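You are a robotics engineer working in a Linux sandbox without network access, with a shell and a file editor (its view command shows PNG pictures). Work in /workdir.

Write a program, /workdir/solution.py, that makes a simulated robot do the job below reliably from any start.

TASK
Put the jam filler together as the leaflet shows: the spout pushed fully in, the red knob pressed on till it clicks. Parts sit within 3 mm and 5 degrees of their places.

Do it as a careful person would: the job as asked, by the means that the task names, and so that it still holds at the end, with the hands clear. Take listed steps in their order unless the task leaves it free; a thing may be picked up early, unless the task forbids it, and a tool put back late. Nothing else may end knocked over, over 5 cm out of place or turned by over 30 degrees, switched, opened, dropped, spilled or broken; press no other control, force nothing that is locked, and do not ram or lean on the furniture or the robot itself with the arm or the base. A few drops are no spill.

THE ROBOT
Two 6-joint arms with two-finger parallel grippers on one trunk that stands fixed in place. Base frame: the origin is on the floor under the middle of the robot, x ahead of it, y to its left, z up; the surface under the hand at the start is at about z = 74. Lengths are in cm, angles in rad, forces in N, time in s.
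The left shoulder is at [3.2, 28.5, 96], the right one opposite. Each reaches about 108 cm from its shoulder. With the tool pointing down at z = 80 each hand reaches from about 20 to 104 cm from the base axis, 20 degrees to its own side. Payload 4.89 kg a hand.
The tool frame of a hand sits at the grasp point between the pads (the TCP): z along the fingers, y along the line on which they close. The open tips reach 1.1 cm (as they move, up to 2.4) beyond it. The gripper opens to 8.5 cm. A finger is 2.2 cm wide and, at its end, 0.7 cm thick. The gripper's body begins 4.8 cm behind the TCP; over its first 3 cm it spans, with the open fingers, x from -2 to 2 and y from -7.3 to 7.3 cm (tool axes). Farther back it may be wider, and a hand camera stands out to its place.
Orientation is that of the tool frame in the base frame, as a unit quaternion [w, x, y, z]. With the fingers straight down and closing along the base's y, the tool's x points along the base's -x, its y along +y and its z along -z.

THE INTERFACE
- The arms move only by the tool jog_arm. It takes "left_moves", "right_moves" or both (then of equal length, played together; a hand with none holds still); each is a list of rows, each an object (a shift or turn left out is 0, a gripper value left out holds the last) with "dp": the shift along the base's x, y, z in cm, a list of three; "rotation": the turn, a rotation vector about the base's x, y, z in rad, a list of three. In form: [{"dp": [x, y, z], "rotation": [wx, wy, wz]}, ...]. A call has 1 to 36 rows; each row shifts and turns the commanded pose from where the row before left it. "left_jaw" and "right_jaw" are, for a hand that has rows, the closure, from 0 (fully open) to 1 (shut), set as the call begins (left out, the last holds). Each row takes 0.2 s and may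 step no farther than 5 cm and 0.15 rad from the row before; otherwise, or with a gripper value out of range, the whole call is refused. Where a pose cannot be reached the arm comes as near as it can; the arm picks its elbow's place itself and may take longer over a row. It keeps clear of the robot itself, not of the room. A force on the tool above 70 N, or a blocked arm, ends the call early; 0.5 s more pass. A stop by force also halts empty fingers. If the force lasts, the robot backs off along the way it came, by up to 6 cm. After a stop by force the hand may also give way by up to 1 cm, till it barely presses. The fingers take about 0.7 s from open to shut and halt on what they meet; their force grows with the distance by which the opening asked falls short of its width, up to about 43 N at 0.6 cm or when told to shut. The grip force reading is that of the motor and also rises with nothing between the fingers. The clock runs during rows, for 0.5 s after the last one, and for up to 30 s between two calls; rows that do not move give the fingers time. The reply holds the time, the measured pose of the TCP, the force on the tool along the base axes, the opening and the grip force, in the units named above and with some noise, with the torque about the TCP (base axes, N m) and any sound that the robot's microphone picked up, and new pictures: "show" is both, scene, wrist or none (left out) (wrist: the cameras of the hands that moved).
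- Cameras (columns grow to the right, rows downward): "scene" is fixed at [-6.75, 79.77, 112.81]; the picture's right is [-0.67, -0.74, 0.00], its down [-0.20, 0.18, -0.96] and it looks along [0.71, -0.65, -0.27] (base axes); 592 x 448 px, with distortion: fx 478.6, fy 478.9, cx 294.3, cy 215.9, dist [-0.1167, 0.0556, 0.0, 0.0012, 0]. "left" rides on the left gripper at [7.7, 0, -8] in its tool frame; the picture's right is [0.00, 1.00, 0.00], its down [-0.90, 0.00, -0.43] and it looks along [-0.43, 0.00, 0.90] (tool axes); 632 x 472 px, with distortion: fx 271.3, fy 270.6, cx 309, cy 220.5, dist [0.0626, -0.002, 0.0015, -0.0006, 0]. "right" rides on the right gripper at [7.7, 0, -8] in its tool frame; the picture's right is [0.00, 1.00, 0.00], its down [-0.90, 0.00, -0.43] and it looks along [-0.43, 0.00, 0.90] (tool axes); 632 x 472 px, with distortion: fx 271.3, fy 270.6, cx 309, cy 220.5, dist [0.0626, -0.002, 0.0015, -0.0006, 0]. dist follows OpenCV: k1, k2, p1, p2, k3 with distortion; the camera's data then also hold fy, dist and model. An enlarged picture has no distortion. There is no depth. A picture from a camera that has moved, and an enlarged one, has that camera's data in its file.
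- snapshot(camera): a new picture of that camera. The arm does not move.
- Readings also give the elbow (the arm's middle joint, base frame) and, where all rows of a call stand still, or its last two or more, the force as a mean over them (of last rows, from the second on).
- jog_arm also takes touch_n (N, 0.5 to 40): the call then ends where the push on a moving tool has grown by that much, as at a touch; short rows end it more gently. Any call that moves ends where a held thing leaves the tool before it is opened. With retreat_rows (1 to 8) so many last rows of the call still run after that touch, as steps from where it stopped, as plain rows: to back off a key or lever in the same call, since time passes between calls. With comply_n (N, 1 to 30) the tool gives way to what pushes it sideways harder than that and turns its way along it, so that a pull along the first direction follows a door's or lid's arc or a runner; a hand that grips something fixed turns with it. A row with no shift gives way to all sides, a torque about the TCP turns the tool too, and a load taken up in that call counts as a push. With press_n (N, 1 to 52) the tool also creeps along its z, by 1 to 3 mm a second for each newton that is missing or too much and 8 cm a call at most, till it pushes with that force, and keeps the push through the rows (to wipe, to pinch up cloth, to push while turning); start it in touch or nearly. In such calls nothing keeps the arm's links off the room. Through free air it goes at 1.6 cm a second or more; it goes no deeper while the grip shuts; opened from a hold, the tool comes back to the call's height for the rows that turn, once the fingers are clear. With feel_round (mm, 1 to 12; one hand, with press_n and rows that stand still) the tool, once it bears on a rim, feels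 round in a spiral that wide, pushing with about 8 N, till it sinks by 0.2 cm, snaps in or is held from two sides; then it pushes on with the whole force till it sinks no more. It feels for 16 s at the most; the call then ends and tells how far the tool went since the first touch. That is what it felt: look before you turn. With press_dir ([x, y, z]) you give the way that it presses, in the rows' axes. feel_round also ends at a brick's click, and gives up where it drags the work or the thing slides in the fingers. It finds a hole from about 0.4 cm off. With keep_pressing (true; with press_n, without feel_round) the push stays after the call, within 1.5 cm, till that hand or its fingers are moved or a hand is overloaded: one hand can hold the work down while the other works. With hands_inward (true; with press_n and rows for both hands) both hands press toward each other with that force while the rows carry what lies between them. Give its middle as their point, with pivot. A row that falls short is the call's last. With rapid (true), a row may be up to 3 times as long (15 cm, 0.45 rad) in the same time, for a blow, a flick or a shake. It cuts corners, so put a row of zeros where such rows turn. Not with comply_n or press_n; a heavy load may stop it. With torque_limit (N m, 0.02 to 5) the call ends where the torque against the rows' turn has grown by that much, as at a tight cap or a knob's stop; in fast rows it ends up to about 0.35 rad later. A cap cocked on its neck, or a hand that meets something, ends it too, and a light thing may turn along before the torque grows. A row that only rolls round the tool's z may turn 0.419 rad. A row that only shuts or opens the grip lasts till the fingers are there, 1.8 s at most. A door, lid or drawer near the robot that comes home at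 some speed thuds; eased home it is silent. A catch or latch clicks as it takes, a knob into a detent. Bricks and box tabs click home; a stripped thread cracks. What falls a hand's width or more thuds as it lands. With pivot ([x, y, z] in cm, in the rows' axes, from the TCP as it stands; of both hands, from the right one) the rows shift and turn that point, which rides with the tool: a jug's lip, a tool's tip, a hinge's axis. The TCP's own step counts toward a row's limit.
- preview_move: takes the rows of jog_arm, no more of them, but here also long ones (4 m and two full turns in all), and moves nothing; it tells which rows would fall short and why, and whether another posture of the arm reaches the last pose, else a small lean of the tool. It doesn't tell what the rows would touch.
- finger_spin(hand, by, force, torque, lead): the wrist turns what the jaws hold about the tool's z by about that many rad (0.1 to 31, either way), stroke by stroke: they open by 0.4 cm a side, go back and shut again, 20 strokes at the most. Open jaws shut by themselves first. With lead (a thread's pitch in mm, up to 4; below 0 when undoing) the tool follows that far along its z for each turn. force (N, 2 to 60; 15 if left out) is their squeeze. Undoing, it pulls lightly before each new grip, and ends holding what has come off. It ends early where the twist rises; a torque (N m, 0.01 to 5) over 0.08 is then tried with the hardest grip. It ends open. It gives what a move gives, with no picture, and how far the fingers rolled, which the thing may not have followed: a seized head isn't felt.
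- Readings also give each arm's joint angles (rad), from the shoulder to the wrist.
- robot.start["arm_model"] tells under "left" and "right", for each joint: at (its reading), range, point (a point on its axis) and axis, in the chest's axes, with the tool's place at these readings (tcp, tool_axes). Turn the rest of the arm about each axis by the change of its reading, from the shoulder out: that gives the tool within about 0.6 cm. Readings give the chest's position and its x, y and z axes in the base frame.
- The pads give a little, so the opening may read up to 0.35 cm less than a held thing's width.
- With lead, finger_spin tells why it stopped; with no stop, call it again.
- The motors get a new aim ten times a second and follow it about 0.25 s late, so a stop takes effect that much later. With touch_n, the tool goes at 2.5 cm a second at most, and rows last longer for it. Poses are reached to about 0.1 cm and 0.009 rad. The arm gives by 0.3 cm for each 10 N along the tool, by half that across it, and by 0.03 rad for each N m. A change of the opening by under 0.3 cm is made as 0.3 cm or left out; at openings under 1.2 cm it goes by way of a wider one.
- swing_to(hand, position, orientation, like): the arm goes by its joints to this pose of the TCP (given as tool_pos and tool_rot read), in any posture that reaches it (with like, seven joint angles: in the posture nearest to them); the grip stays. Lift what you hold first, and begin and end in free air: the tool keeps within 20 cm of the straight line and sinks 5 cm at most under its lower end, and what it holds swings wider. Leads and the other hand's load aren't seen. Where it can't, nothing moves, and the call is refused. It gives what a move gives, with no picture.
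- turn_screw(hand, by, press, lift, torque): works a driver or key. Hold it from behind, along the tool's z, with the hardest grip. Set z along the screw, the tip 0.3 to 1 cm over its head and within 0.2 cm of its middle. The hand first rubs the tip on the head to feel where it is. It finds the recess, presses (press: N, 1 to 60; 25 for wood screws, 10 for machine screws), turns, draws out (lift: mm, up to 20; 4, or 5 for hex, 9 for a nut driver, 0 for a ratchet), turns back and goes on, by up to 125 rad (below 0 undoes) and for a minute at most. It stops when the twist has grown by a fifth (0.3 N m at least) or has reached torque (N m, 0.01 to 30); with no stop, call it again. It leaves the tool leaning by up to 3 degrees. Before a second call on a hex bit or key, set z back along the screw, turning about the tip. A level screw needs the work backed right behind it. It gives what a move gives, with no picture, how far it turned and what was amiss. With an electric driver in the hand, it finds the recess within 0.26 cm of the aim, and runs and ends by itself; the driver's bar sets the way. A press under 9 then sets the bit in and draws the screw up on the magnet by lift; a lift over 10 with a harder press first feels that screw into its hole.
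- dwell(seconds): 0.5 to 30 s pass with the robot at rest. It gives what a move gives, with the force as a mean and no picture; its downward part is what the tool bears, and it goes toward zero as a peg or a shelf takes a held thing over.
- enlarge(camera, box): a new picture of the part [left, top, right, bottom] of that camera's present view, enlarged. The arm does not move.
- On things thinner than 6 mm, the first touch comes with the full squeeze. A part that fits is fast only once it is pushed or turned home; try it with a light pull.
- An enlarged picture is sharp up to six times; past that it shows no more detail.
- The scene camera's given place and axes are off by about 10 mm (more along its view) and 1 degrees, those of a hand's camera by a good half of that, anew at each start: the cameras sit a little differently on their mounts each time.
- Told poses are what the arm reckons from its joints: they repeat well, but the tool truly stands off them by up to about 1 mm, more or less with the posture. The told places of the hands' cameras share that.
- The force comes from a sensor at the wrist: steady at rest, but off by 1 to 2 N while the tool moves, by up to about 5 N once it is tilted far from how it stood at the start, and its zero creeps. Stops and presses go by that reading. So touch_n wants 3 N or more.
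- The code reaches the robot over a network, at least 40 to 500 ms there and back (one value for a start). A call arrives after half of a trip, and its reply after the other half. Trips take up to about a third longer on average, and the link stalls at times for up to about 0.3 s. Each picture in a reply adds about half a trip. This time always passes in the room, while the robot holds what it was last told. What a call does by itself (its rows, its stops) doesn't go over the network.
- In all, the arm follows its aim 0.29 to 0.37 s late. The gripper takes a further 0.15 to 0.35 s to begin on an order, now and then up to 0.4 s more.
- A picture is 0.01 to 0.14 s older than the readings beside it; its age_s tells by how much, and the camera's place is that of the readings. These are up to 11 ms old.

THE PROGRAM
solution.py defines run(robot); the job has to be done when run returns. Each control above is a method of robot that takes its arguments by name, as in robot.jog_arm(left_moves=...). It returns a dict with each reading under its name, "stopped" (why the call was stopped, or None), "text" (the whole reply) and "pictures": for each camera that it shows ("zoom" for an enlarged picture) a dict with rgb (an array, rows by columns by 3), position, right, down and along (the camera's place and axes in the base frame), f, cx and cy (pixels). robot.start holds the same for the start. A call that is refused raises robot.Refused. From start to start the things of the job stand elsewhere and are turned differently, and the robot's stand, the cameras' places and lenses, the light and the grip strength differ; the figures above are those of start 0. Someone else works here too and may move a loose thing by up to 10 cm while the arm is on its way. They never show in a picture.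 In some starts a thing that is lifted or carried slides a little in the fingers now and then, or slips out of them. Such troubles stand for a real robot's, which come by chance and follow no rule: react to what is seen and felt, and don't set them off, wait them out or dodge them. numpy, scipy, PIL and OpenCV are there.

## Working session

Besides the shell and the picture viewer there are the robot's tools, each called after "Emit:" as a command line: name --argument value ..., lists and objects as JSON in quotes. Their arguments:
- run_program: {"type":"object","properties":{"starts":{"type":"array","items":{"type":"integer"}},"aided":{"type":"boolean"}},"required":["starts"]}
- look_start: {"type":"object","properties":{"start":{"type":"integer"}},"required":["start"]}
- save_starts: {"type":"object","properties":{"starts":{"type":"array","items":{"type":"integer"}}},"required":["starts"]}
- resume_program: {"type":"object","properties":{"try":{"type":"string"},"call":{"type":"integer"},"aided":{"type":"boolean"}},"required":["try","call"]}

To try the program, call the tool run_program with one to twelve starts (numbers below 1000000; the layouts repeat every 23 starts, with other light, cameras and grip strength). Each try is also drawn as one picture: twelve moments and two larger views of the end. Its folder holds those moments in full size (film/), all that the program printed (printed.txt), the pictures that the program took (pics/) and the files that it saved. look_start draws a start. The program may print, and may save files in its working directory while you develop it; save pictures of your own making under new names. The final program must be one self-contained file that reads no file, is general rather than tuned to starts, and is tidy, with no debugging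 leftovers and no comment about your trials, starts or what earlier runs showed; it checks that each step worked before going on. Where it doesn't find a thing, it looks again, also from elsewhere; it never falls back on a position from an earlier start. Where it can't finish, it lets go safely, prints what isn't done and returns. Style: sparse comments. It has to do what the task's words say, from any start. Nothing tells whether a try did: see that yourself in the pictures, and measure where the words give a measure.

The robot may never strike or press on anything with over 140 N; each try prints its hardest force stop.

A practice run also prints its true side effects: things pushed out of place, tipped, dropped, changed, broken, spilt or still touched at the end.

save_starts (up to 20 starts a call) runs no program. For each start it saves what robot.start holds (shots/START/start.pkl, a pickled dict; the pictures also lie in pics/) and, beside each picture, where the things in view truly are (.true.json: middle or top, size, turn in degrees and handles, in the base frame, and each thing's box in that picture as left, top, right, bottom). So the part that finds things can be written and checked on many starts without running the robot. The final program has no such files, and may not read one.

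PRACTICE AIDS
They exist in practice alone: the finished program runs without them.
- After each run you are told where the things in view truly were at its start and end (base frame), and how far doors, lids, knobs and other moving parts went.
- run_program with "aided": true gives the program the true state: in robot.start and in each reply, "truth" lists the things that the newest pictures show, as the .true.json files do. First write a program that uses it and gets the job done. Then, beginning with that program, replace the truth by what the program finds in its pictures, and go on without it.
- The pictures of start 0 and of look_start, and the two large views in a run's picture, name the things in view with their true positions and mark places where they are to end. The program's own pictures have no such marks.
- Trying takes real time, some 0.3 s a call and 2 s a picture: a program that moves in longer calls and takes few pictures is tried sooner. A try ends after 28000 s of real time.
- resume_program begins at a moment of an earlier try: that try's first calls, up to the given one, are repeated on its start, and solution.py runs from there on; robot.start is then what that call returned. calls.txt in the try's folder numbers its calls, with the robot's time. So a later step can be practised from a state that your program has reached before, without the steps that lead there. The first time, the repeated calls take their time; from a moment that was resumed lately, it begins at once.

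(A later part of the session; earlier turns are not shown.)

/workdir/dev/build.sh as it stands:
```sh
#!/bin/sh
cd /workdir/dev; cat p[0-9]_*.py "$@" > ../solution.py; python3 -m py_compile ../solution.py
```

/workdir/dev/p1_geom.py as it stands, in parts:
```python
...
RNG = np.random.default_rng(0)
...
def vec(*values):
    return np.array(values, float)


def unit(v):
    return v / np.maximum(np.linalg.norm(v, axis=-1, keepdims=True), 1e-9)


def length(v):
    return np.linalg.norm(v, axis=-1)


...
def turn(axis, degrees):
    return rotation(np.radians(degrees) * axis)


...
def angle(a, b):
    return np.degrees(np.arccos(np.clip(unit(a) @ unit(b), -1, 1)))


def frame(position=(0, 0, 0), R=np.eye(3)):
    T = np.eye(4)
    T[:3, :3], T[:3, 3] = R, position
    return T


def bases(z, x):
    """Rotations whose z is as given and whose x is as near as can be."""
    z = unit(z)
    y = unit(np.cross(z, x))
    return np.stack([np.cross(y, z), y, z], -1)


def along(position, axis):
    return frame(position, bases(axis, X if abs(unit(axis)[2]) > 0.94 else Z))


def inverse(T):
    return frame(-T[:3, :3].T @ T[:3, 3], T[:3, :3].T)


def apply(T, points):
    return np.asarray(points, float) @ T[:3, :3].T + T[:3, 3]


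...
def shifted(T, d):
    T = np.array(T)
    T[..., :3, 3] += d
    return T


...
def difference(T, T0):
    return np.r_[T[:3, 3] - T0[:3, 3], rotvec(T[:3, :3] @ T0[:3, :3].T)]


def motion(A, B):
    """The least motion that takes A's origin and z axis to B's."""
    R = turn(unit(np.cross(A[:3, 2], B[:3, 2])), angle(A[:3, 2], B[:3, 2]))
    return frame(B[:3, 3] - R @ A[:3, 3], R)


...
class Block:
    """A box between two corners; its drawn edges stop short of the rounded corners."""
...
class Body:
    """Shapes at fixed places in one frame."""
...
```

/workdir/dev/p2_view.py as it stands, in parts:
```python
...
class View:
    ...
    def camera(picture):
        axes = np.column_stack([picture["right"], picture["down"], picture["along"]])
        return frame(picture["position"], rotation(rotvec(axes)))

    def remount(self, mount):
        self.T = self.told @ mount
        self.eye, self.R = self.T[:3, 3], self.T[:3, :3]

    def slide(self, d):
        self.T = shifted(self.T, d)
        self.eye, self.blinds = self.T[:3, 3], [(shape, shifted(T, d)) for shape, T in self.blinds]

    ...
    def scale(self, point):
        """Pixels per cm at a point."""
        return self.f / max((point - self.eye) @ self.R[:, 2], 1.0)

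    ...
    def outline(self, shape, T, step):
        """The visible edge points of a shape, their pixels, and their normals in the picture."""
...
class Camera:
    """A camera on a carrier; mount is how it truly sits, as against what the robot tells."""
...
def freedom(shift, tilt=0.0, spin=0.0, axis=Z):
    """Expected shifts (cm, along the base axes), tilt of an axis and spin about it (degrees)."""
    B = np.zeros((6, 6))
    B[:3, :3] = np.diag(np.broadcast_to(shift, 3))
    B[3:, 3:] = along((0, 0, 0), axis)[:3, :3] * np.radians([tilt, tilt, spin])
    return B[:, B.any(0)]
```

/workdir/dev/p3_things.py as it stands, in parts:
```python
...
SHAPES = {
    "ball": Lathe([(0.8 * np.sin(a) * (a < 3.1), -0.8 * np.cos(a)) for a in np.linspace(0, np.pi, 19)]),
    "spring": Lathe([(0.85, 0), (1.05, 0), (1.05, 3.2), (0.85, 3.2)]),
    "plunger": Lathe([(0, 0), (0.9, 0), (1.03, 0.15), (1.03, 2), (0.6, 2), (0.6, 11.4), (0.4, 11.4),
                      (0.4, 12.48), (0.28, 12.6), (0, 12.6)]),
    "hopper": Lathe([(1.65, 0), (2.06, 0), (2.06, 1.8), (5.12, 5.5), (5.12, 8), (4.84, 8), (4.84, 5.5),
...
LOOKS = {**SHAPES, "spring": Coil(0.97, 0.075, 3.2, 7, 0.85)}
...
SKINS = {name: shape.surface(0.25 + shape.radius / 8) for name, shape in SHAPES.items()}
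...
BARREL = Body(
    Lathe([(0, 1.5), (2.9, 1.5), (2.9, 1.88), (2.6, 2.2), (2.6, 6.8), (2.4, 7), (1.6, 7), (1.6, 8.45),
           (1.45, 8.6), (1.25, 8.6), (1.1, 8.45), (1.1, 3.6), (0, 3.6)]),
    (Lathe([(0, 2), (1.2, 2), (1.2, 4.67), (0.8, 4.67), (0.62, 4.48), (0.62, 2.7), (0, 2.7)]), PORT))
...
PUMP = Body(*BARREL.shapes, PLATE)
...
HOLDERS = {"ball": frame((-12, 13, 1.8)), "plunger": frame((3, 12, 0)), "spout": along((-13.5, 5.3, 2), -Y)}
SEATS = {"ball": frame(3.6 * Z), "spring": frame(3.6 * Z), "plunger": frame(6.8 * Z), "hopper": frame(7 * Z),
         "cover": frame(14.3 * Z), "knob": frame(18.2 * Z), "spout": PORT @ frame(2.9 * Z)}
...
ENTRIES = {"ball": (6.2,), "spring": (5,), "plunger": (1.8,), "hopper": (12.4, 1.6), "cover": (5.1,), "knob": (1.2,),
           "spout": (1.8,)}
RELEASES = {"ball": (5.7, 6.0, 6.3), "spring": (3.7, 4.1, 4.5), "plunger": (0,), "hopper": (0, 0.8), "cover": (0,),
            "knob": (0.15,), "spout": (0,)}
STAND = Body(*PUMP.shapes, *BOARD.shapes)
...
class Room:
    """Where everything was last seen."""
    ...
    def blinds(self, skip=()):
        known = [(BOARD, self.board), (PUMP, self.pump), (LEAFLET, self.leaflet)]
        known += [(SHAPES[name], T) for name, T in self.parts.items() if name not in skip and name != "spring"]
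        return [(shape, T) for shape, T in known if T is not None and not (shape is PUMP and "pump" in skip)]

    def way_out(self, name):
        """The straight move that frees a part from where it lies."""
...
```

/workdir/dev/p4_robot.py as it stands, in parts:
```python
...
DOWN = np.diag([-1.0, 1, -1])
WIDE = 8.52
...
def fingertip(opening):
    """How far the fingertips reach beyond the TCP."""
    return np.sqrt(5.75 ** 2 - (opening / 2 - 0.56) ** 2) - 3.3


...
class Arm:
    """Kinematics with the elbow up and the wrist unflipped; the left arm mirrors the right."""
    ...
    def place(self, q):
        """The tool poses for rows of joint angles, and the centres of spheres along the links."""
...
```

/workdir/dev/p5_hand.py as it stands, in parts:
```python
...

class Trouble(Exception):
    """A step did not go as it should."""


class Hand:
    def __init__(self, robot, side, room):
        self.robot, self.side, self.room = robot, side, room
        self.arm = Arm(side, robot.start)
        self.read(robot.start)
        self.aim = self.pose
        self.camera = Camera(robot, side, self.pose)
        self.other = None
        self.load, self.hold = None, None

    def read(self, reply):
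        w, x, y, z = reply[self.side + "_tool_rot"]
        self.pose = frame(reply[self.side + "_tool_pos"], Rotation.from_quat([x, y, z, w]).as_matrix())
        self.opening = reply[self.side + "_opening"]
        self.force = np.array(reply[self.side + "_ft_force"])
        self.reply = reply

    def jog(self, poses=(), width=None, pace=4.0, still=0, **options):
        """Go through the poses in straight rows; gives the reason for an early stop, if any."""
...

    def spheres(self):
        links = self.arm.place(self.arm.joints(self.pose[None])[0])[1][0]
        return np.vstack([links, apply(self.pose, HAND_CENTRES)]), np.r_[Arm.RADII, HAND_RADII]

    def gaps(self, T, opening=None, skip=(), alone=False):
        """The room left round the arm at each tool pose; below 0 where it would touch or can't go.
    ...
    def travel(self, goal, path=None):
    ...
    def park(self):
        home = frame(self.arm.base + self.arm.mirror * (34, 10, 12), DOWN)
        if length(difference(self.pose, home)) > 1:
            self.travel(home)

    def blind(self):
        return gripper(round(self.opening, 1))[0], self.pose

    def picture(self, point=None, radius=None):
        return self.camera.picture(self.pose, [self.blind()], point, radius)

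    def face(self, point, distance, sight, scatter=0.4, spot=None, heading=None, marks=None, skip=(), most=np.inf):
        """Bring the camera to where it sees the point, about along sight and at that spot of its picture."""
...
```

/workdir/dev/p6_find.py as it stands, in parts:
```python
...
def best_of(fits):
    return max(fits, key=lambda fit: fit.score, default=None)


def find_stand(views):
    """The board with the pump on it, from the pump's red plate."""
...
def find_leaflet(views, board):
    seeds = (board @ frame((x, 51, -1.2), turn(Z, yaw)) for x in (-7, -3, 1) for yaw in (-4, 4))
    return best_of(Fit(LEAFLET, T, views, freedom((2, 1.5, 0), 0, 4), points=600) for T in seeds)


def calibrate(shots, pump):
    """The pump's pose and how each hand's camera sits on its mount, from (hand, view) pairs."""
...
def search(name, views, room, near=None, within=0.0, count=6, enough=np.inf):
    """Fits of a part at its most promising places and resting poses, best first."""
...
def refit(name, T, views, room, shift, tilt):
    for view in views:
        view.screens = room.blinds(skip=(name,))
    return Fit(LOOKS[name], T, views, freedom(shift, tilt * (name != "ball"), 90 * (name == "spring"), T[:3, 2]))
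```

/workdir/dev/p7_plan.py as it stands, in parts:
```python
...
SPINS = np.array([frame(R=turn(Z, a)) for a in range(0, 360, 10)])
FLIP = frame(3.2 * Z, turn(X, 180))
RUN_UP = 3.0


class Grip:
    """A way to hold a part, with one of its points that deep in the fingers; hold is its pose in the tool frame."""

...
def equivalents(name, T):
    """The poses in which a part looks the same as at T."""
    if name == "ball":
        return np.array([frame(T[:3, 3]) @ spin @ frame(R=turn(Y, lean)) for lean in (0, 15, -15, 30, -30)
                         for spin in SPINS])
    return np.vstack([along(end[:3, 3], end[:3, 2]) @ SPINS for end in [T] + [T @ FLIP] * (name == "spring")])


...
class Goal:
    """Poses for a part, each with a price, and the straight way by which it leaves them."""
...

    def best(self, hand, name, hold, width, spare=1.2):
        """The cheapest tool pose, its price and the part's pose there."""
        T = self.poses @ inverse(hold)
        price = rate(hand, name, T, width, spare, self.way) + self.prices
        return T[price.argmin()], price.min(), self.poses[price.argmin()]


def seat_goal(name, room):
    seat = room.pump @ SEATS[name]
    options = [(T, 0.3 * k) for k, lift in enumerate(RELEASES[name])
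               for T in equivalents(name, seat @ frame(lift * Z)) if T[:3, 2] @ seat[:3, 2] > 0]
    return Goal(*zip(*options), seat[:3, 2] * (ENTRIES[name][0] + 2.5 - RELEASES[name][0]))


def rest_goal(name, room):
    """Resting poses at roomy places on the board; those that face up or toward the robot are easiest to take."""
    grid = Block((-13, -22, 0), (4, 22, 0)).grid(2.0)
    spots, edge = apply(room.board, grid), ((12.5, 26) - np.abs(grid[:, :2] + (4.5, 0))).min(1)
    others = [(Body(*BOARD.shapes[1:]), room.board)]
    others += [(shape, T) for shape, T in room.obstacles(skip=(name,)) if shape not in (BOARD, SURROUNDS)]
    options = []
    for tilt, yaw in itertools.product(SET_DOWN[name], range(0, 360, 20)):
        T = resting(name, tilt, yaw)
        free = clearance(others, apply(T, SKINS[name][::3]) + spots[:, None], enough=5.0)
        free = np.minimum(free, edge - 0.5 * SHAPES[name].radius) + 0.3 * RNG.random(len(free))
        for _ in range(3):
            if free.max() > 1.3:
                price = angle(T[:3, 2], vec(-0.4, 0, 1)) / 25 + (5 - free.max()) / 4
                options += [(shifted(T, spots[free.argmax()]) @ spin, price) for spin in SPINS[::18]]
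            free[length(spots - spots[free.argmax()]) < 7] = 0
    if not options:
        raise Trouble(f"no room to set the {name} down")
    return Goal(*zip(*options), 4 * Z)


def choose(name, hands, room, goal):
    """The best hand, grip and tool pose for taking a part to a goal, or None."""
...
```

```bash
cd /workdir/dev; python3 - <<'E'
s=open('p5_hand.py').read()
s=s.replace('''        self.load, self.hold = None, None
''','''        self.load = self.hold = self.width = None
''')
s=s.replace('''        self.arm = Arm(side, robot.start)
''','''        self.arm, self.heard = Arm(side, robot.start), ""
''')
s=s.replace('''        self.reply = reply
''','''        self.heard += "".join(line for line in reply["text"].splitlines() if line.startswith("heard"))
        self.reply = reply
''')
s=s.replace('''            self.aim = self.pose
        return stopped
''','''            self.aim = self.pose
        if self.load and self.opening < 0.45 * self.width:
            name, self.load = self.load, None
            raise Trouble(f"the {name} slipped out of the fingers")
        return stopped
''')
s=s.replace('''    def spheres(self):''','''    def bringing(self, target):
        """The tool pose that puts the load at target, its spin aside."""
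        T = self.pose @ self.hold
        return (frame(target[:3, 3] - T[:3, 3]) if self.load == "ball" else motion(T, target)) @ self.pose

    def let_go(self):
        """Open a little and draw the fingers back."""
        self.load = None
        self.jog(width=self.width + RELEASE_SPARE, still=2)
        self.jog([shifted(self.aim, -RELEASE_SPARE * RUN_UP * self.aim[:3, 2])], pace=1.0, touch_n=8)

    def spheres(self):''')
s=s.replace('''class Trouble(Exception):''','''RUN_UP = 3.0
RELEASE_SPARE = 1.2


class Trouble(Exception):''')
open('p5_hand.py','w').write(s)
s=open('p7_plan.py').read()
s=s.replace("RUN_UP = 3.0\n","").replace("spare=1.2):","spare=RELEASE_SPARE):")
s=s.replace('''        T = self.poses @ inverse(hold)
''','''        T = self.poses @ inverse(frame(hold[:3, 3], bases(hold[:3, 2], np.cross(Y, hold[:3, 2]))))
''')
s=s.replace('''    grid = Block((-13''','''    if name == "ball":
        poses = equivalents(name, room.board @ HOLDERS[name])
        return Goal(poses, np.zeros(len(poses)), 4 * Z)
    grid = Block((-13''')
open('p7_plan.py','w').write(s)
E
cat > p8_job.py <<'E'


# ---------------------------------------------------------------- the job

# The least score at which a fit counts as the part.
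SURE = {"ball": 0.35, "plunger": 0.25, "spout": 0.15, "cover": 0.35, "knob": 0.35, "hopper": 0.3, "spring": 0.15}
# Sight, turn of the picture, distance and spot in the picture for the looks that calibrate a camera.
CALIBRATION = (((0.15, 0, -1), 0, 34, (0, -0.3)), ((0.5, -0.2, -1), 70, 26, (0.5, -0.1)),
               ((0.6, 0.5, -1), 40, 28, (-0.5, -0.2)), ((0.9, 0, -1), 0, 24, (0, 0.1)),
               ((0.5, -0.6, -1), -60, 28, (0.45, -0.35)), ((0.4, 0, -1), -80, 25, (-0.5, 0)))


def middle(name, T):
    return apply(T, SHAPES[name].centre)


class Job:
    def __init__(self, robot):
        self.room = Room()
        self.left, self.right = self.hands = [Hand(robot, side, self.room) for side in ("left", "right")]
        self.left.other, self.right.other = self.right, self.left
        self.scene = Camera(robot, "scene", np.eye(4))
        self.leads, self.done, self.clicked = {}, [], False

    # Looking

    def from_afar(self, point, radius):
        return self.scene.picture(np.eye(4), [hand.blind() for hand in self.hands], point, radius)

    def find_board(self):
        views = [hand.picture() for hand in self.hands]
        for hand, y, lean in ((self.right, -18, 20), (self.left, 8, 25), (self.right, -35, 30), (None, 0, 0)):
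            stand = find_stand(views)
            if stand and stand.score > 0.15:
                self.room.board = self.room.pump = stand.T
                self.room.leaflet = find_leaflet(views, stand.T).T
                return
            if hand:
                hand.other.park()
                hand.travel(frame((58, y, 112), turn(Y, -lean) @ DOWN))
                views = [hand.picture(), views[0]]
        raise Trouble("the pump is not to be seen")

    def overview(self, hand, scatter=0.0):
        """Two wide views of the hand's side of the board."""
        hand.other.park()
        hand.jog(width=WIDE, still=1)
        views, flip = [], hand.arm.mirror * (1, -1, 1)
        for point, eye in (((-5, 24, 0), (-18, 30, 38)), ((-5, 12, 0), (-18, 0, 38))):
            point, eye = apply(self.room.board, (flip * point, flip * eye))
            hand.face(point, 42, point - eye + scatter * RNG.normal(size=3) * (1, 1, 0), 0.15, (0, -0.25), Y)
            views.append(hand.picture(point, 24))
        return views

    def get_bearings(self):
        """Find the board, learn how the cameras sit, and take stock of the parts."""
        room = self.room
        self.find_board()
        wide, shots = [], []
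        for attempt in range(3):
            for hand in (self.right, self.left):
                wide += [(hand, view) for view in self.overview(hand)]
                barrel, flip = apply(room.pump, 5.5 * Z), hand.arm.mirror * (1, -1, 1)
                for sight, yaw, distance, spot in CALIBRATION:
                    if hand.face(barrel, distance, flip * sight, 0.25, spot, turn(Z, flip[1] * yaw) @ Y, skip=("pump",)):
                        shots.append((hand, hand.picture(barrel, 6)))
            pump = calibrate(shots, room.pump)
            if pump is not None:
                break
            wide, shots = [], []
            self.find_board()
        else:
            raise Trouble("the pump can't be made out")
        room.board = room.pump = pump
        for hand, view in wide:
            view.remount(hand.camera.mount)
        self.take_stock([view for _, view in wide])
        room.surveyed = True
        self.left.park()
        self.calibrate_scene()

    def calibrate_scene(self):
        room = self.room
        for shape, point, radius, leeway in ((STAND, (-4, 0, 0), 22, freedom(2, 1, 1)),
                                             (PUMP, (-1, 0, 4), 9, freedom(0.3, 0.1, 0.1))):
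            view = self.from_afar(apply(room.pump, point), radius)
            view.screens = room.blinds(skip=("pump",))[1:]
            fit = best_of(Fit(shape, room.pump, [view], leeway, points=700) for _ in range(6))
            self.scene.mount = inverse(view.told) @ room.pump @ inverse(fit.T) @ view.T

    def take_stock(self, views, wanted=None):
        """Bring the room up to date, and note where each loose part may be."""
        room = self.room
        room.leaflet = find_leaflet(views, room.board).T
        for name in [name for name in SURE if name not in self.done]:
            guesses = [room.parts.pop(name)] if name in room.parts else []
            guesses += [room.board @ HOLDERS[name]] if name in HOLDERS else []
            fits = [refit(name, T, views, room, 0.25, 2) for T in guesses]
            fits = sorted((fit for fit in fits if fit.score > SURE[name]), key=lambda fit: -fit.score)
            if not fits or name in (wanted, "spring"):
                fits += search(name, views, room, enough=0.5)
            self.leads[name] = []
            for fit in fits:
                if all(length(fit.centre - middle(name, T)) > 2 for T in self.leads[name]):
                    self.leads[name].append(fit.T)
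            if fits and (name == "spring" or fits[0].score > 0.7 * SURE[name]):
                room.parts[name] = fits[0].T

    def inspect(self, name, T):
        """A part's pose from two close views, if it is near T."""
        centre, radius = middle(name, T), SHAPES[name].radius
        marks = apply(T, SKINS[name][::12]) + 0.2 * Z
        views = []
        for hand in sorted(self.hands, key=lambda hand: abs(hand.arm.base[1] - centre[1] - 5)):
            for side in (-1, 1):
                if len(views) < 2:
                    hand.other.park()
                    if hand.face(centre, 18 + radius, vec(0.45, 0.45 * side, -1), marks=marks, skip=(name,), most=0.6):
                        views.append(hand.picture(centre, radius + 1.5))
        fits = [refit(name, T, views, self.room, 0.35, 6) for _ in range(2)]
        if views and (name in ("knob", "spring") or best_of(fits).score < 1.3 * SURE[name]):
            fits += search(name, views, self.room, centre, 2.0)
        fit = best_of(refit(name, fit.T, views, self.room, 0.12, 4) for fit in sorted(fits, key=lambda f: -f.score)[:3])
        return fit.T if len(fit.scores) == 2 and fit.score > SURE[name] and min(fit.scores) > 0.5 * SURE[name] else None

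    def locate(self, name):
        for attempt in range(4):
            if attempt:
                views = [view for hand in self.hands for view in self.overview(hand, 5 * (attempt - 1))]
                self.take_stock(views, name)
            known = [self.room.parts[name]] if name in self.room.parts and not attempt else []
            for T in known or self.leads.pop(name, [])[:3]:
                self.room.parts[name] = T
                T = self.inspect(name, T)
                if T is not None:
                    self.room.parts[name] = T
                    return
                del self.room.parts[name]
        raise Missing(f"the {name} is nowhere to be seen")

    def watch(self, hand, point, radius):
        """Views from the hand and from afar, each set right by the pump in it."""
        room = self.room
        views = [hand.picture(point, radius), self.from_afar(point, radius)]
        fixed = [name for name in self.done if name in ("hopper", "cover")]
        body = Body(*BARREL.shapes, *((SHAPES[name], inverse(room.pump) @ room.parts[name]) for name in fixed))
        load = [(SHAPES[hand.load], hand.pose @ hand.hold)] if hand.load not in (None, "spring") else []
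        found = False
        for view in views:
            view.screens = room.blinds(skip=("pump", *fixed)) + load
            across = np.vstack([along(point, point - view.eye)[:3, :2], np.zeros((3, 2))])
            fit = Fit(body, room.pump, [view], 0.25 * across, points=450)
            if fit.count > 40 and fit.score > 0.25:
                view.slide((room.pump - fit.T)[:3, 3])
                found = True
        if not found:
            raise Trouble("the pump is not where it was")
        return views

    def seated(self, name):
        """Whether a look shows the part in its place."""
        room, seat = self.room, self.room.pump @ SEATS[name]
        hand = min(self.hands, key=lambda hand: length(hand.pose[:3, 3] - seat[:3, 3]))
        hand.other.park()
        if name in ("ball", "spring"):
            mouth = apply(room.pump, 8.6 * Z)
            hand.face(mouth, 19, vec(0.12, 0, -1), 0.03, skip=("pump",))
            view = self.watch(hand, mouth, 3.5)[0]
            return in_bore(name, view, room.pump)
        point = middle(name, seat)
        hand.face(point, 24, vec(0.5, 0.5, -1), skip=(name, "pump"))
        views = self.watch(hand, point - 2 * Z * (name != "spout"), 8)
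        fit = best_of(refit(name, seat, views, room, *leeway) for leeway in ((0.12, 1.5), (0.3, 3), (0.8, 6)))
        if fit.score < SURE[name]:
            return False
        room.parts[name] = fit.T
        fitting = length(fit.centre - point) < 0.3 and angle(fit.T[:3, 2], seat[:3, 2]) < 5
        return fitting and (name != "knob" or self.clicked)

    # Handling

    def pick(self, hand, grip, T):
        name, room = grip.name, self.room
        hand.other.park()
        hand.jog(width=grip.width + grip.spare, still=1)
        hand.travel(shifted(T, -grip.spare * RUN_UP * T[:3, 2]))
        part = room.parts[name]
        if name == "spring" and (T @ grip.hold)[:3, 2] @ part[:3, 2] < 0:
            part = part @ FLIP
        view = hand.picture(middle(name, part), SHAPES[name].radius + 1)
        view.screens = room.blinds(skip=(name,))
        leeway = freedom((0.2, 0.2, 0.02), 0, 30 * (name == "spring"), part[:3, 2])
        fit = best_of(Fit(LOOKS[name], part, [view], leeway) for _ in range(2))
        if fit.score < 0.8 * SURE[name]:
            raise Trouble(f"the {name} is not where it was")
        T = shifted(T, fit.centre - middle(name, part))
        room.parts[name], way = fit.T, room.way_out(name)
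        hand.jog([shifted(T, -0.7 * grip.spare * RUN_UP * T[:3, 2])], pace=1.0)
        if hand.jog([T], pace=0.5, touch_n=5, still=1) and length((hand.pose - T)[:3, 3]) > 0.3:
            hand.jog([shifted(hand.aim, -3 * T[:3, 2])], pace=1.0)
            raise Trouble(f"the fingers met something on their way to the {name}")
        hand.jog(width=0, still=3)
        hand.width = grip.width
        if not 0.45 * grip.width < hand.opening < grip.width + 0.5:
            hand.width = max(hand.opening, grip.width)
            hand.let_go()
            raise Trouble(f"the fingers missed the {name}")
        del room.parts[name]
        hand.load, hand.hold = name, motion(inverse(T) @ fit.T, grip.hold) @ inverse(T) @ fit.T
        if hand.jog([shifted(hand.aim, way)], pace=0.5, touch_n=12):
            raise Trouble(f"the {name} does not come free")

    def set_down(self, hand, goal):
        name = hand.load
        T, price, pose = goal.best(hand, name, hand.hold, hand.width)
        if price == np.inf:
            raise Trouble(f"no way to set the {name} down")
        hand.travel(shifted(T, goal.way))
        hand.jog([shifted(T, -0.5 * Z)], pace=0.15, touch_n=3.5)
        self.room.parts[name] = hand.pose @ hand.hold
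        hand.let_go()

    def lead_in(self, name, back):
        """The part's pose that far back from its seat; the cover and the knob go by the plunger's pin."""
        room = self.room
        T = room.pump @ SEATS[name] @ frame(back * Z)
        if name in ("cover", "knob"):
            pin = apply(room.parts["plunger"], 12.6 * Z)
            share = min(back / ENTRIES[name][0], 1) if name == "cover" else 1
            T = shifted(T, share * (pin - T[:3, 3]) * (1, 1, 0))
        return T

    def align(self, hand, entry):
        """Hold the load just short of its entry, in line by sight."""
        name, room = hand.load, self.room
        for _ in range(4):
            held = hand.pose @ hand.hold
            views = self.watch(hand, self.lead_in(name, entry + 1)[:3, 3], max(4, SHAPES[name].radius))
            fit = best_of(refit(name, held, views, room, *leeway) for leeway in ((0.1, 1), (0.3, 3)))
            if fit.score < 1.5 * SURE[name]:
                fit = best_of([fit] + [refit(name, held, views, room, 0.7, 9) for _ in range(4)])
            if fit.score < 0.8 * SURE[name]:
                raise Trouble(f"the {name} can't be made out in the fingers")
            hand.hold = inverse(hand.pose) @ fit.T
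            if name in ("cover", "knob"):
                room.parts[name] = fit.T
                plunger = refit("plunger", room.parts["plunger"], views, room, 0.06, 0.6)
                del room.parts[name]
                if plunger.score > SURE["plunger"]:
                    room.parts["plunger"] = plunger.T
            goal = hand.bringing(self.lead_in(name, entry + 0.8))
            change = difference(goal, hand.pose)
            hand.jog([goal], pace=0.5, still=2, touch_n=6)
            if length(change[:3]) < 0.5 and length(change[3:]) < 0.04:
                return
        raise Trouble(f"the {name} won't come into line")

    def push(self, hand, entry, release):
        """Slide the load in from its entry, giving way to side forces; whether it went all the way."""
        name = hand.load
        axis = self.lead_in(name, 0)[:3, 2]
        beyond = 0 if release > 0.5 else 0.35 if name == "spout" else 0.25
        aside, rest = np.zeros(3), hand.force
        for _ in range(6):
            back = ((hand.pose @ hand.hold) - self.lead_in(name, 0))[:3, 3] @ axis
            stops = [b for b in (entry + 0.3, entry - 1.5) if release + 0.5 < b < back - 0.2] + [release - beyond]
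            goals = [shifted(hand.bringing(self.lead_in(name, b)), aside) for b in stops]
            stopped = hand.jog(goals, pace=0.15, touch_n=5, still=3)
            back = ((hand.pose @ hand.hold) - self.lead_in(name, 0))[:3, 3] @ axis
            if not stopped or back < release + 0.15:
                return back < release + 0.3
            force = hand.force - rest
            side = force - (force @ axis) * axis
            aside += 0.1 * unit(side if length(side) > 1.2 else np.cross(axis, RNG.normal(size=3)))
            hand.jog([shifted(hand.aim, 0.2 * axis)], pace=0.3)
        return False

    def insert(self, hand):
        name, room = hand.load, self.room
        goal = seat_goal(name, room)
        T, price, _ = goal.best(hand, name, hand.hold, hand.width)
        if price == np.inf:
            raise Trouble(f"no way to bring the {name} in")
        hand.travel(shifted(T, goal.way))
        hand.heard = ""
        for entry in ENTRIES[name][:-1]:
            self.align(hand, entry)
            hand.jog([hand.bringing(self.lead_in(name, ENTRIES[name][-1] + 1.5))], pace=0.5, touch_n=5)
        entry = ENTRIES[name][-1]
        for _ in range(3):
            self.align(hand, entry)
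            ends = np.array([hand.bringing(self.lead_in(name, back)) for back in RELEASES[name]])
            free = np.flatnonzero(hand.gaps(ends, skip=(name,), alone=True) > -0.05)
            if not len(free):
                raise Trouble(f"the {name} has slid too far in the fingers")
            if self.push(hand, entry, RELEASES[name][free[0]]):
                room.parts[name] = self.lead_in(name, 0)
                hand.let_go()
                self.clicked = "snap" in hand.heard or "click" in hand.heard
                return
            hand.jog([hand.bringing(self.lead_in(name, entry + 1.2))], pace=0.5, still=2)
        raise Trouble(f"the {name} does not go in")

    def press_knob(self):
        """Press on the knob's top with the shut fingers until it clicks."""
        top = apply(self.room.parts["knob"], 3.1 * Z)
        options = []
        for hand, lean in itertools.product(self.hands, (0, 10, -10, 20, -20)):
            R = turn(Y, 180 - lean)
            hold = frame((-np.sign(lean), 0, fingertip(0)), R)
            T, price, _ = Goal(frame(top) @ SPINS, np.zeros(len(SPINS)), 3 * Z).best(hand, "knob", hold, 0, 0)
            options.append((price + abs(lean) / 20, hand, T))
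        price, hand, T = min(options, key=lambda option: option[0])
        if price == np.inf:
            raise Trouble("no way to press the knob")
        hand.other.park()
        hand.travel(shifted(T, 3 * Z))
        hand.jog(width=0.15, still=2)
        hand.heard = ""
        for force in (20, 30, 40):
            hand.jog([shifted(T, 0.6 * Z)], pace=0.6, still=1)
            hand.jog([shifted(T, -(0.4 + 0.035 * force) * Z)], pace=0.1, touch_n=force, still=2)
            self.clicked = "snap" in hand.heard or "click" in hand.heard
            if self.clicked:
                break
        hand.jog([shifted(T, 3 * Z)], pace=1.0)

    def add(self, name):
        """Fit a part, or first lay it where it can be taken in a way that serves."""
        self.locate(name)
        plan = choose(name, self.hands, self.room, seat_goal(name, self.room))
        if plan:
            self.pick(*plan)
            self.insert(plan[0])
            if name == "knob" and not self.clicked:
                self.press_knob()
            return True
        goal = rest_goal(name, self.room)
        plan = choose(name, self.hands, self.room, goal)
        if not plan:
            raise Trouble(f"the {name} can't be taken where it lies")
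        self.pick(*plan)
        self.set_down(plan[0], goal)
        return False

    def empty_hands(self):
        for hand in self.hands:
            for _ in range(3):
                if hand.load:
                    try:
                        self.set_down(hand, rest_goal(hand.load, self.room))
                    except Trouble as trouble:
                        print(trouble)

    def assemble(self):
        self.get_bearings()
        for name in SHAPES:
            for _ in range(7):
                try:
                    if self.add(name) and self.seated(name):
                        break
                except Trouble as trouble:
                    print(trouble)
                    self.empty_hands()
            else:
                raise Trouble(f"the {name} could not be fitted")
            self.done.append(name)


def run(robot):
    job = Job(robot)
    try:
        job.assemble()
    except (Trouble, Missing, robot.Refused) as trouble:
        print(f"Stopped: {trouble}. Not fitted: {', '.join(name for name in SHAPES if name not in job.done)}.")
    job.empty_hands()
    for hand in job.hands:
        try:
            hand.park()
        except Trouble as trouble:
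            print(trouble)
E
python3 - <<'E'
s=open('/workdir/dev/p5_hand.py').read()
s=s.replace('''class Hand:''','''class Missing(Exception):
    """A part can't be found."""


class Hand:''')
open('/workdir/dev/p5_hand.py','w').write(s)
s=open('/workdir/dev/p6_find.py').read()
s+='''

def in_bore(name, view, pump):
    """Whether a look down the pump's bore shows the ball's blue or the spring's coils."""
    return True
'''
open('/workdir/dev/p6_find.py','w').write(s)
E
cat > xdbg.py <<'E'


import time as _time, pickle as _pickle
_NAMES={'ball':'valve ball','spring':'return spring','plunger':'plunger','hopper':'jam hopper','cover':'hopper cover','knob':'palm knob','spout':'filling spout'}
_S=dict(truth={},n=0,t0=_time.time(),log=[],fits=[],job=None,t=0)
np.set_printoptions(suppress=True,linewidth=200,precision=2)
def _r(x,n=2): return np.round(np.array(x,float),n).tolist()
def _say(*a): print(f"[{_S['n']} {_S['t']:.0f}s {_time.time()-_S['t0']:.0f}r]",*a,flush=True)
def _err(name,T):
    t=_S['truth'].get(_NAMES[name])
    if not t: return ''
    return f"err{_r(middle(name,T)-t['centre'])} tilt {angle(T[:3,2],Z):.0f}/{t['tilt']}"
class _Tap:
    def __init__(s,r): s.r=r; s.start=r.start; s.Refused=r.Refused
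    def __getattr__(s,k):
        def f(**a):
            out=getattr(s.r,k)(**a); _S['n']+=1; _S['t']=out.get('time_s',_S['t'])
            for t in out.get('truth') or []: _S['truth'][t['name']]=t
            h=[l for l in out['text'].splitlines() if l.startswith('heard')]
            if k=='jog_arm':
                sd='left' if 'left_moves' in a else 'right'
                if out['stopped'] or h: _say('   jog',sd,'F',out[sd+'_ft_force'],'open',out[sd+'_opening'],(out['stopped'] or '')[:90],h)
            return out
        return f
_Fit=Fit
class Fit(_Fit):
    def __init__(s,*a,**k): _Fit.__init__(s,*a,**k); _S['fits'].append(s)
def _overlay(tag,views,items):
    ims=[]
    for v in views:
        im=v.rgb.copy(); keep=v.screens
        for (sh,T),col in zip(items,((0,255,0),(255,0,255),(0,255,255))):
            v.screens=[x for x in keep if x[0] is not sh and sh is not BARREL]
            for a in v.outline(sh,T,7/v.scale(T[:3,3]))[1]: cv2.circle(im,(int(a[0]*16),int(a[1]*16)),12,col,-1,cv2.LINE_AA,4)
        v.screens=keep
        ims.append(cv2.resize(im,(632,472)))
    cv2.imwrite(f"o{_S['n']:03d}_{tag}.jpg",np.hstack(ims)[...,::-1])
def _wrap(cls,name,after,before=None):
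    f=getattr(cls,name)
    def g(*a,**k):
        if before: before(*a,**k)
        n=len(_S['fits']); out=f(*a,**k); after(out,_S['fits'][n:],*a,**k); return out
    setattr(cls,name,g)
def _best(fits,name): return best_of(f for f in fits if f.shape is LOOKS[name])
def _insp(out,fits,job,name,T):
    f=best_of(fits[-3:]); _say('inspect',name,out is not None,_r(f.scores),_r(f.centre-job.room.board[:3,3],1),_r(f.T[:3,2]),_err(name,f.T),'alt',_r(max([g.score for g in fits if angle(g.T[:3,2],f.T[:3,2])>30],default=0)))
    if f.views: _overlay('inspect_'+name,f.views,[(LOOKS[name],f.T)])
_wrap(Job,'inspect',_insp)
def _watch(out,fits,job,hand,*a):
    _S['watch']=out; _say('  watch',[(round(f.score,2),f.count,_r((f.T-job.room.pump)[:3,3])) for f in fits[:2]])
_wrap(Job,'watch',_watch)
def _stock(out,fits,job,views,wanted=None):
    _say('stock',{n:(_r(middle(n,T)-job.room.board[:3,3],1),round(angle(T[:3,2],Z))) for n,T in job.room.parts.items() if n not in job.done})
    for v in views: v.screens=[]
    _overlay('stock',views,[(Body(*[(SHAPES[n],T) for n,T in job.room.parts.items()]),np.eye(4)),(STAND,job.room.pump)])
_wrap(Job,'take_stock',_stock)
def _scene(out,fits,job):
    a,b=best_of(fits[:6]),best_of(fits[6:12]); _say('scene',_r([f.score for f in fits]),_r(difference(job.scene.mount,np.eye(4)),3),'pump',_r(job.room.pump[:3,3]))
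    _overlay('scene',a.views,[(a.shape,a.T)])
_wrap(Job,'calibrate_scene',_scene)
def _pick0(job,hand,g,T):
    a=g.hold[:3,2]; _say(f"plan {g.name}:{hand.side} w{g.width} th{np.degrees(np.arctan2(a[0],-a[2])):.0f} sp{g.spare:.0f} p{g.price:.1f} z{_r(T[:3,2],1)}")
def _pick(out,fits,job,hand,g,T):
    f=best_of(fits); _say('picked',_r(f.score),'moved',_r(f.freedom[:3]@f.moved),'open',hand.opening,hand.reply[hand.side+'_gripper_force']); _overlay('pick_'+g.name,f.views,[(LOOKS[g.name],f.T)])
_wrap(Job,'pick',_pick,_pick0)
_bring=Hand.bringing
def _align0(job,hand,entry): _S['hold']=hand.hold
def _align(out,fits,job,hand,entry):
    name=hand.load; f=_best([f for f in fits if f.views is _S['watch']],name); d=difference(hand.hold,_S['hold'])
    _say('aligned',name,_r(f.scores),'dhold',_r(d[:3]),_r(angle(hand.hold[:3,2],_S['hold'][:3,2]),1),_err(name,f.T),'off',_r((hand.pose@hand.hold-job.lead_in(name,entry+.8))[:3,3]),'z',_r(hand.pose[:3,2],1))
    _overlay('align_'+name,f.views,[(LOOKS[name],f.T),(BARREL,job.room.pump)])
_wrap(Job,'align',_align,_align0)
_wrap(Job,'push',lambda out,fits,job,hand,e,r:_say('pushed',out,'release',r,'at',_r((hand.pose@hand.hold-job.lead_in(hand.load,0))[:3,3]),'F',hand.force))
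def _seated(out,fits,job,name):
    f=_best(fits,name); seat=job.room.pump@SEATS[name]
    if name in('ball','spring'):
        v=_S['watch'][0]; _pickle.dump((v.rgb,v.f,v.c,v.T,job.room.pump),open(f"bore_{name}_{_S['n']}.pkl",'wb')); _overlay('seated_'+name,[v],[]); _say('seated',name,out,_err(name,seat))
    else:
        _say('seated',name,out,_r(f.scores),_r(f.centre-middle(name,seat)),_r(angle(f.T[:3,2],seat[:3,2]),1),_err(name,f.T)); _overlay('seated_'+name,f.views,[(LOOKS[name],f.T)])
_wrap(Job,'seated',_seated)
_wrap(Job,'press_knob',lambda out,fits,job:_say('pressed',job.clicked))
_wrap(Job,'set_down',lambda out,fits,job,*a:_say('set down'))
_run=run
def run(robot):
    _run(_Tap(robot)); _say('end'); print('\n'*25)
E
./build.sh xdbg.py
```

```text
(no output)
```

Emit:
run_program --starts '[0]' --aided true

```text
start 0: the program ran to its end; ended at 872 s after 396 calls; force stops 0; side effects: none; picture: runs/019_start0/film.png
truly, at the start (base frame, cm): valve ball middle [64.0, 7.0, 77.0], turned -90.0 degrees; return spring middle [66.4, 12.2, 76.8], turned 50.0 degrees; plunger middle [79.0, 6.0, 81.5], turned -90.0 degrees; jam hopper middle [83.6, -27.0, 79.2], turned 119.0 degrees; hopper cover middle [66.1, -26.6, 76.6], turned 47.0 degrees; filling spout middle [62.5, -4.9, 77.2], turned 169.0 degrees; palm knob middle [60.1, 13.6, 76.7], turned 168.0 degrees; filler pump middle [74.5, -6.0, 79.5], turned -90.0 degrees; filler board middle [71.5, -6.0, 75.7], turned -90.0 degrees; leaflet middle [71.7, 45.4, 87.3], turned -83.0 degrees
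truly, at the end (base frame, cm): valve ball middle [76.0, -6.0, 78.8], turned -117.0 degrees; return spring middle [76.0, -6.0, 80.4], turned 26.0 degrees; plunger middle [76.0, -6.1, 88.3], turned -100.0 degrees; jam hopper middle [76.1, -6.0, 86.2], turned -176.0 degrees; hopper cover middle [76.0, -6.0, 90.9], turned 67.0 degrees; filling spout middle [68.9, -6.0, 79.7], turned -60.0 degrees; palm knob middle [76.0, -6.1, 95.0], turned 148.0 degrees; leaflet middle [71.7, 45.4, 87.3], turned -83.0 degrees
86s 1471r]   watch [(np.float64(0.7), 52, [0.0, -0.02, -0.0]), (np.float64(0.8), 106, [-0.0, -0.01, 0.02])]
[354 789s 1478r]   watch [(np.float64(0.68), 46, [-0.01, 0.01, -0.0]), (np.float64(0.8), 106, [-0.0, -0.01, 0.01])]
[355 792s 1482r] aligned knob [0.56, 0.72] dhold [0.1, -0.06, -0.21] 1.5 err[-0.0, -0.14, 0.0] tilt 1/0 off [0.04, 0.02, -0.17] z [0.0, -0.0, -1.0]
[356 796s 1491r]    jog right F [-0.8, -0.8, 1.4] open 3.55 stopped in row 16 (right hand): the force on the tool changed by as much as was asked; the []
[356 796s 1491r] pushed True release 0.15 at [0.09, 0.08, 0.14] F [-0.8 -0.8  1.4]
[362 809s 1513r]    jog right F [-1.2, -0.7, 2.0] open 0.0 stopped in row 19 (right hand): the force on the tool changed by as much as was asked; the ['heard: snap']
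[363 811s 1516r] pressed True
[366 812s 1521r]   watch [(np.float64(0.65), 118, [0.05, 0.01, 0.02]), (np.float64(0.64), 119, [0.03, 0.02, 0.03])]
[366 812s 1521r] seated knob True [0.84, 0.79] [-0.06, -0.04, -0.01] 0.8 err[-0.07, -0.02, -0.07] tilt 1/0
[370 821s 1536r] inspect spout True [0.55, 0.52] [-13.5, 1.1, 2.0] [0.0, -1.0, -0.0] err[-0.05, -0.06, -0.0] tilt 90/90 alt 0.0
[370 821s 1540r] plan spout:right w2.3 th60 sp2 p0.9 z[-0.0, 0.5, -0.9]
[377 838s 1564r] picked 0.52 moved [0.04, -0.07, -0.01] open 2.28 42.4
[380 843s 1574r]   watch [(np.float64(0.49), 44, [0.0, -0.01, 0.01]), (np.float64(0.66), 146, [-0.01, -0.01, 0.0])]
[383 846s 1582r]   watch [(np.float64(0.54), 31, [-0.0, 0.01, -0.0]), (np.float64(0.67), 142, [-0.01, -0.01, 0.0])]
[384 849s 1586r] aligned spout [0.53, 0.51] dhold [0.07, -0.05, 0.22] 0.5 err[-0.05, -0.08, -0.0] tilt 90/90 off [0.07, 0.1, 0.13] z [0.5, 0.0, -0.9]
[385 852s 1592r]    jog right F [-1.9, -1.3, -0.9] open 2.28 stopped in row 12 (right hand): the force on the tool changed by as much as was asked; the []
[387 854s 1599r]    jog right F [-1.1, -0.9, -0.5] open 2.28 stopped in row 5 (right hand): the force on the tool changed by as much as was asked; the  []
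[389 858s 1609r]    jog right F [-2.7, 0.3, 0.1] open 2.28 stopped in row 13 (right hand): the force on the tool changed by as much as was asked; the []
[389 858s 1609r] pushed True release 0 at [0.02, -0.01, 0.06] F [-2.7  0.3  0.1]
[394 866s 1623r]   watch [(np.float64(0.53), 104, [-0.03, -0.01, -0.02]), (np.float64(0.63), 121, [-0.01, -0.01, 0.01])]
[394 866s 1624r] seated spout True [0.43, 0.66] [-0.02, 0.0, -0.17] 2.8 err[-0.03, -0.08, 0.02] tilt 93/93
[396 872s 1631r] end
```

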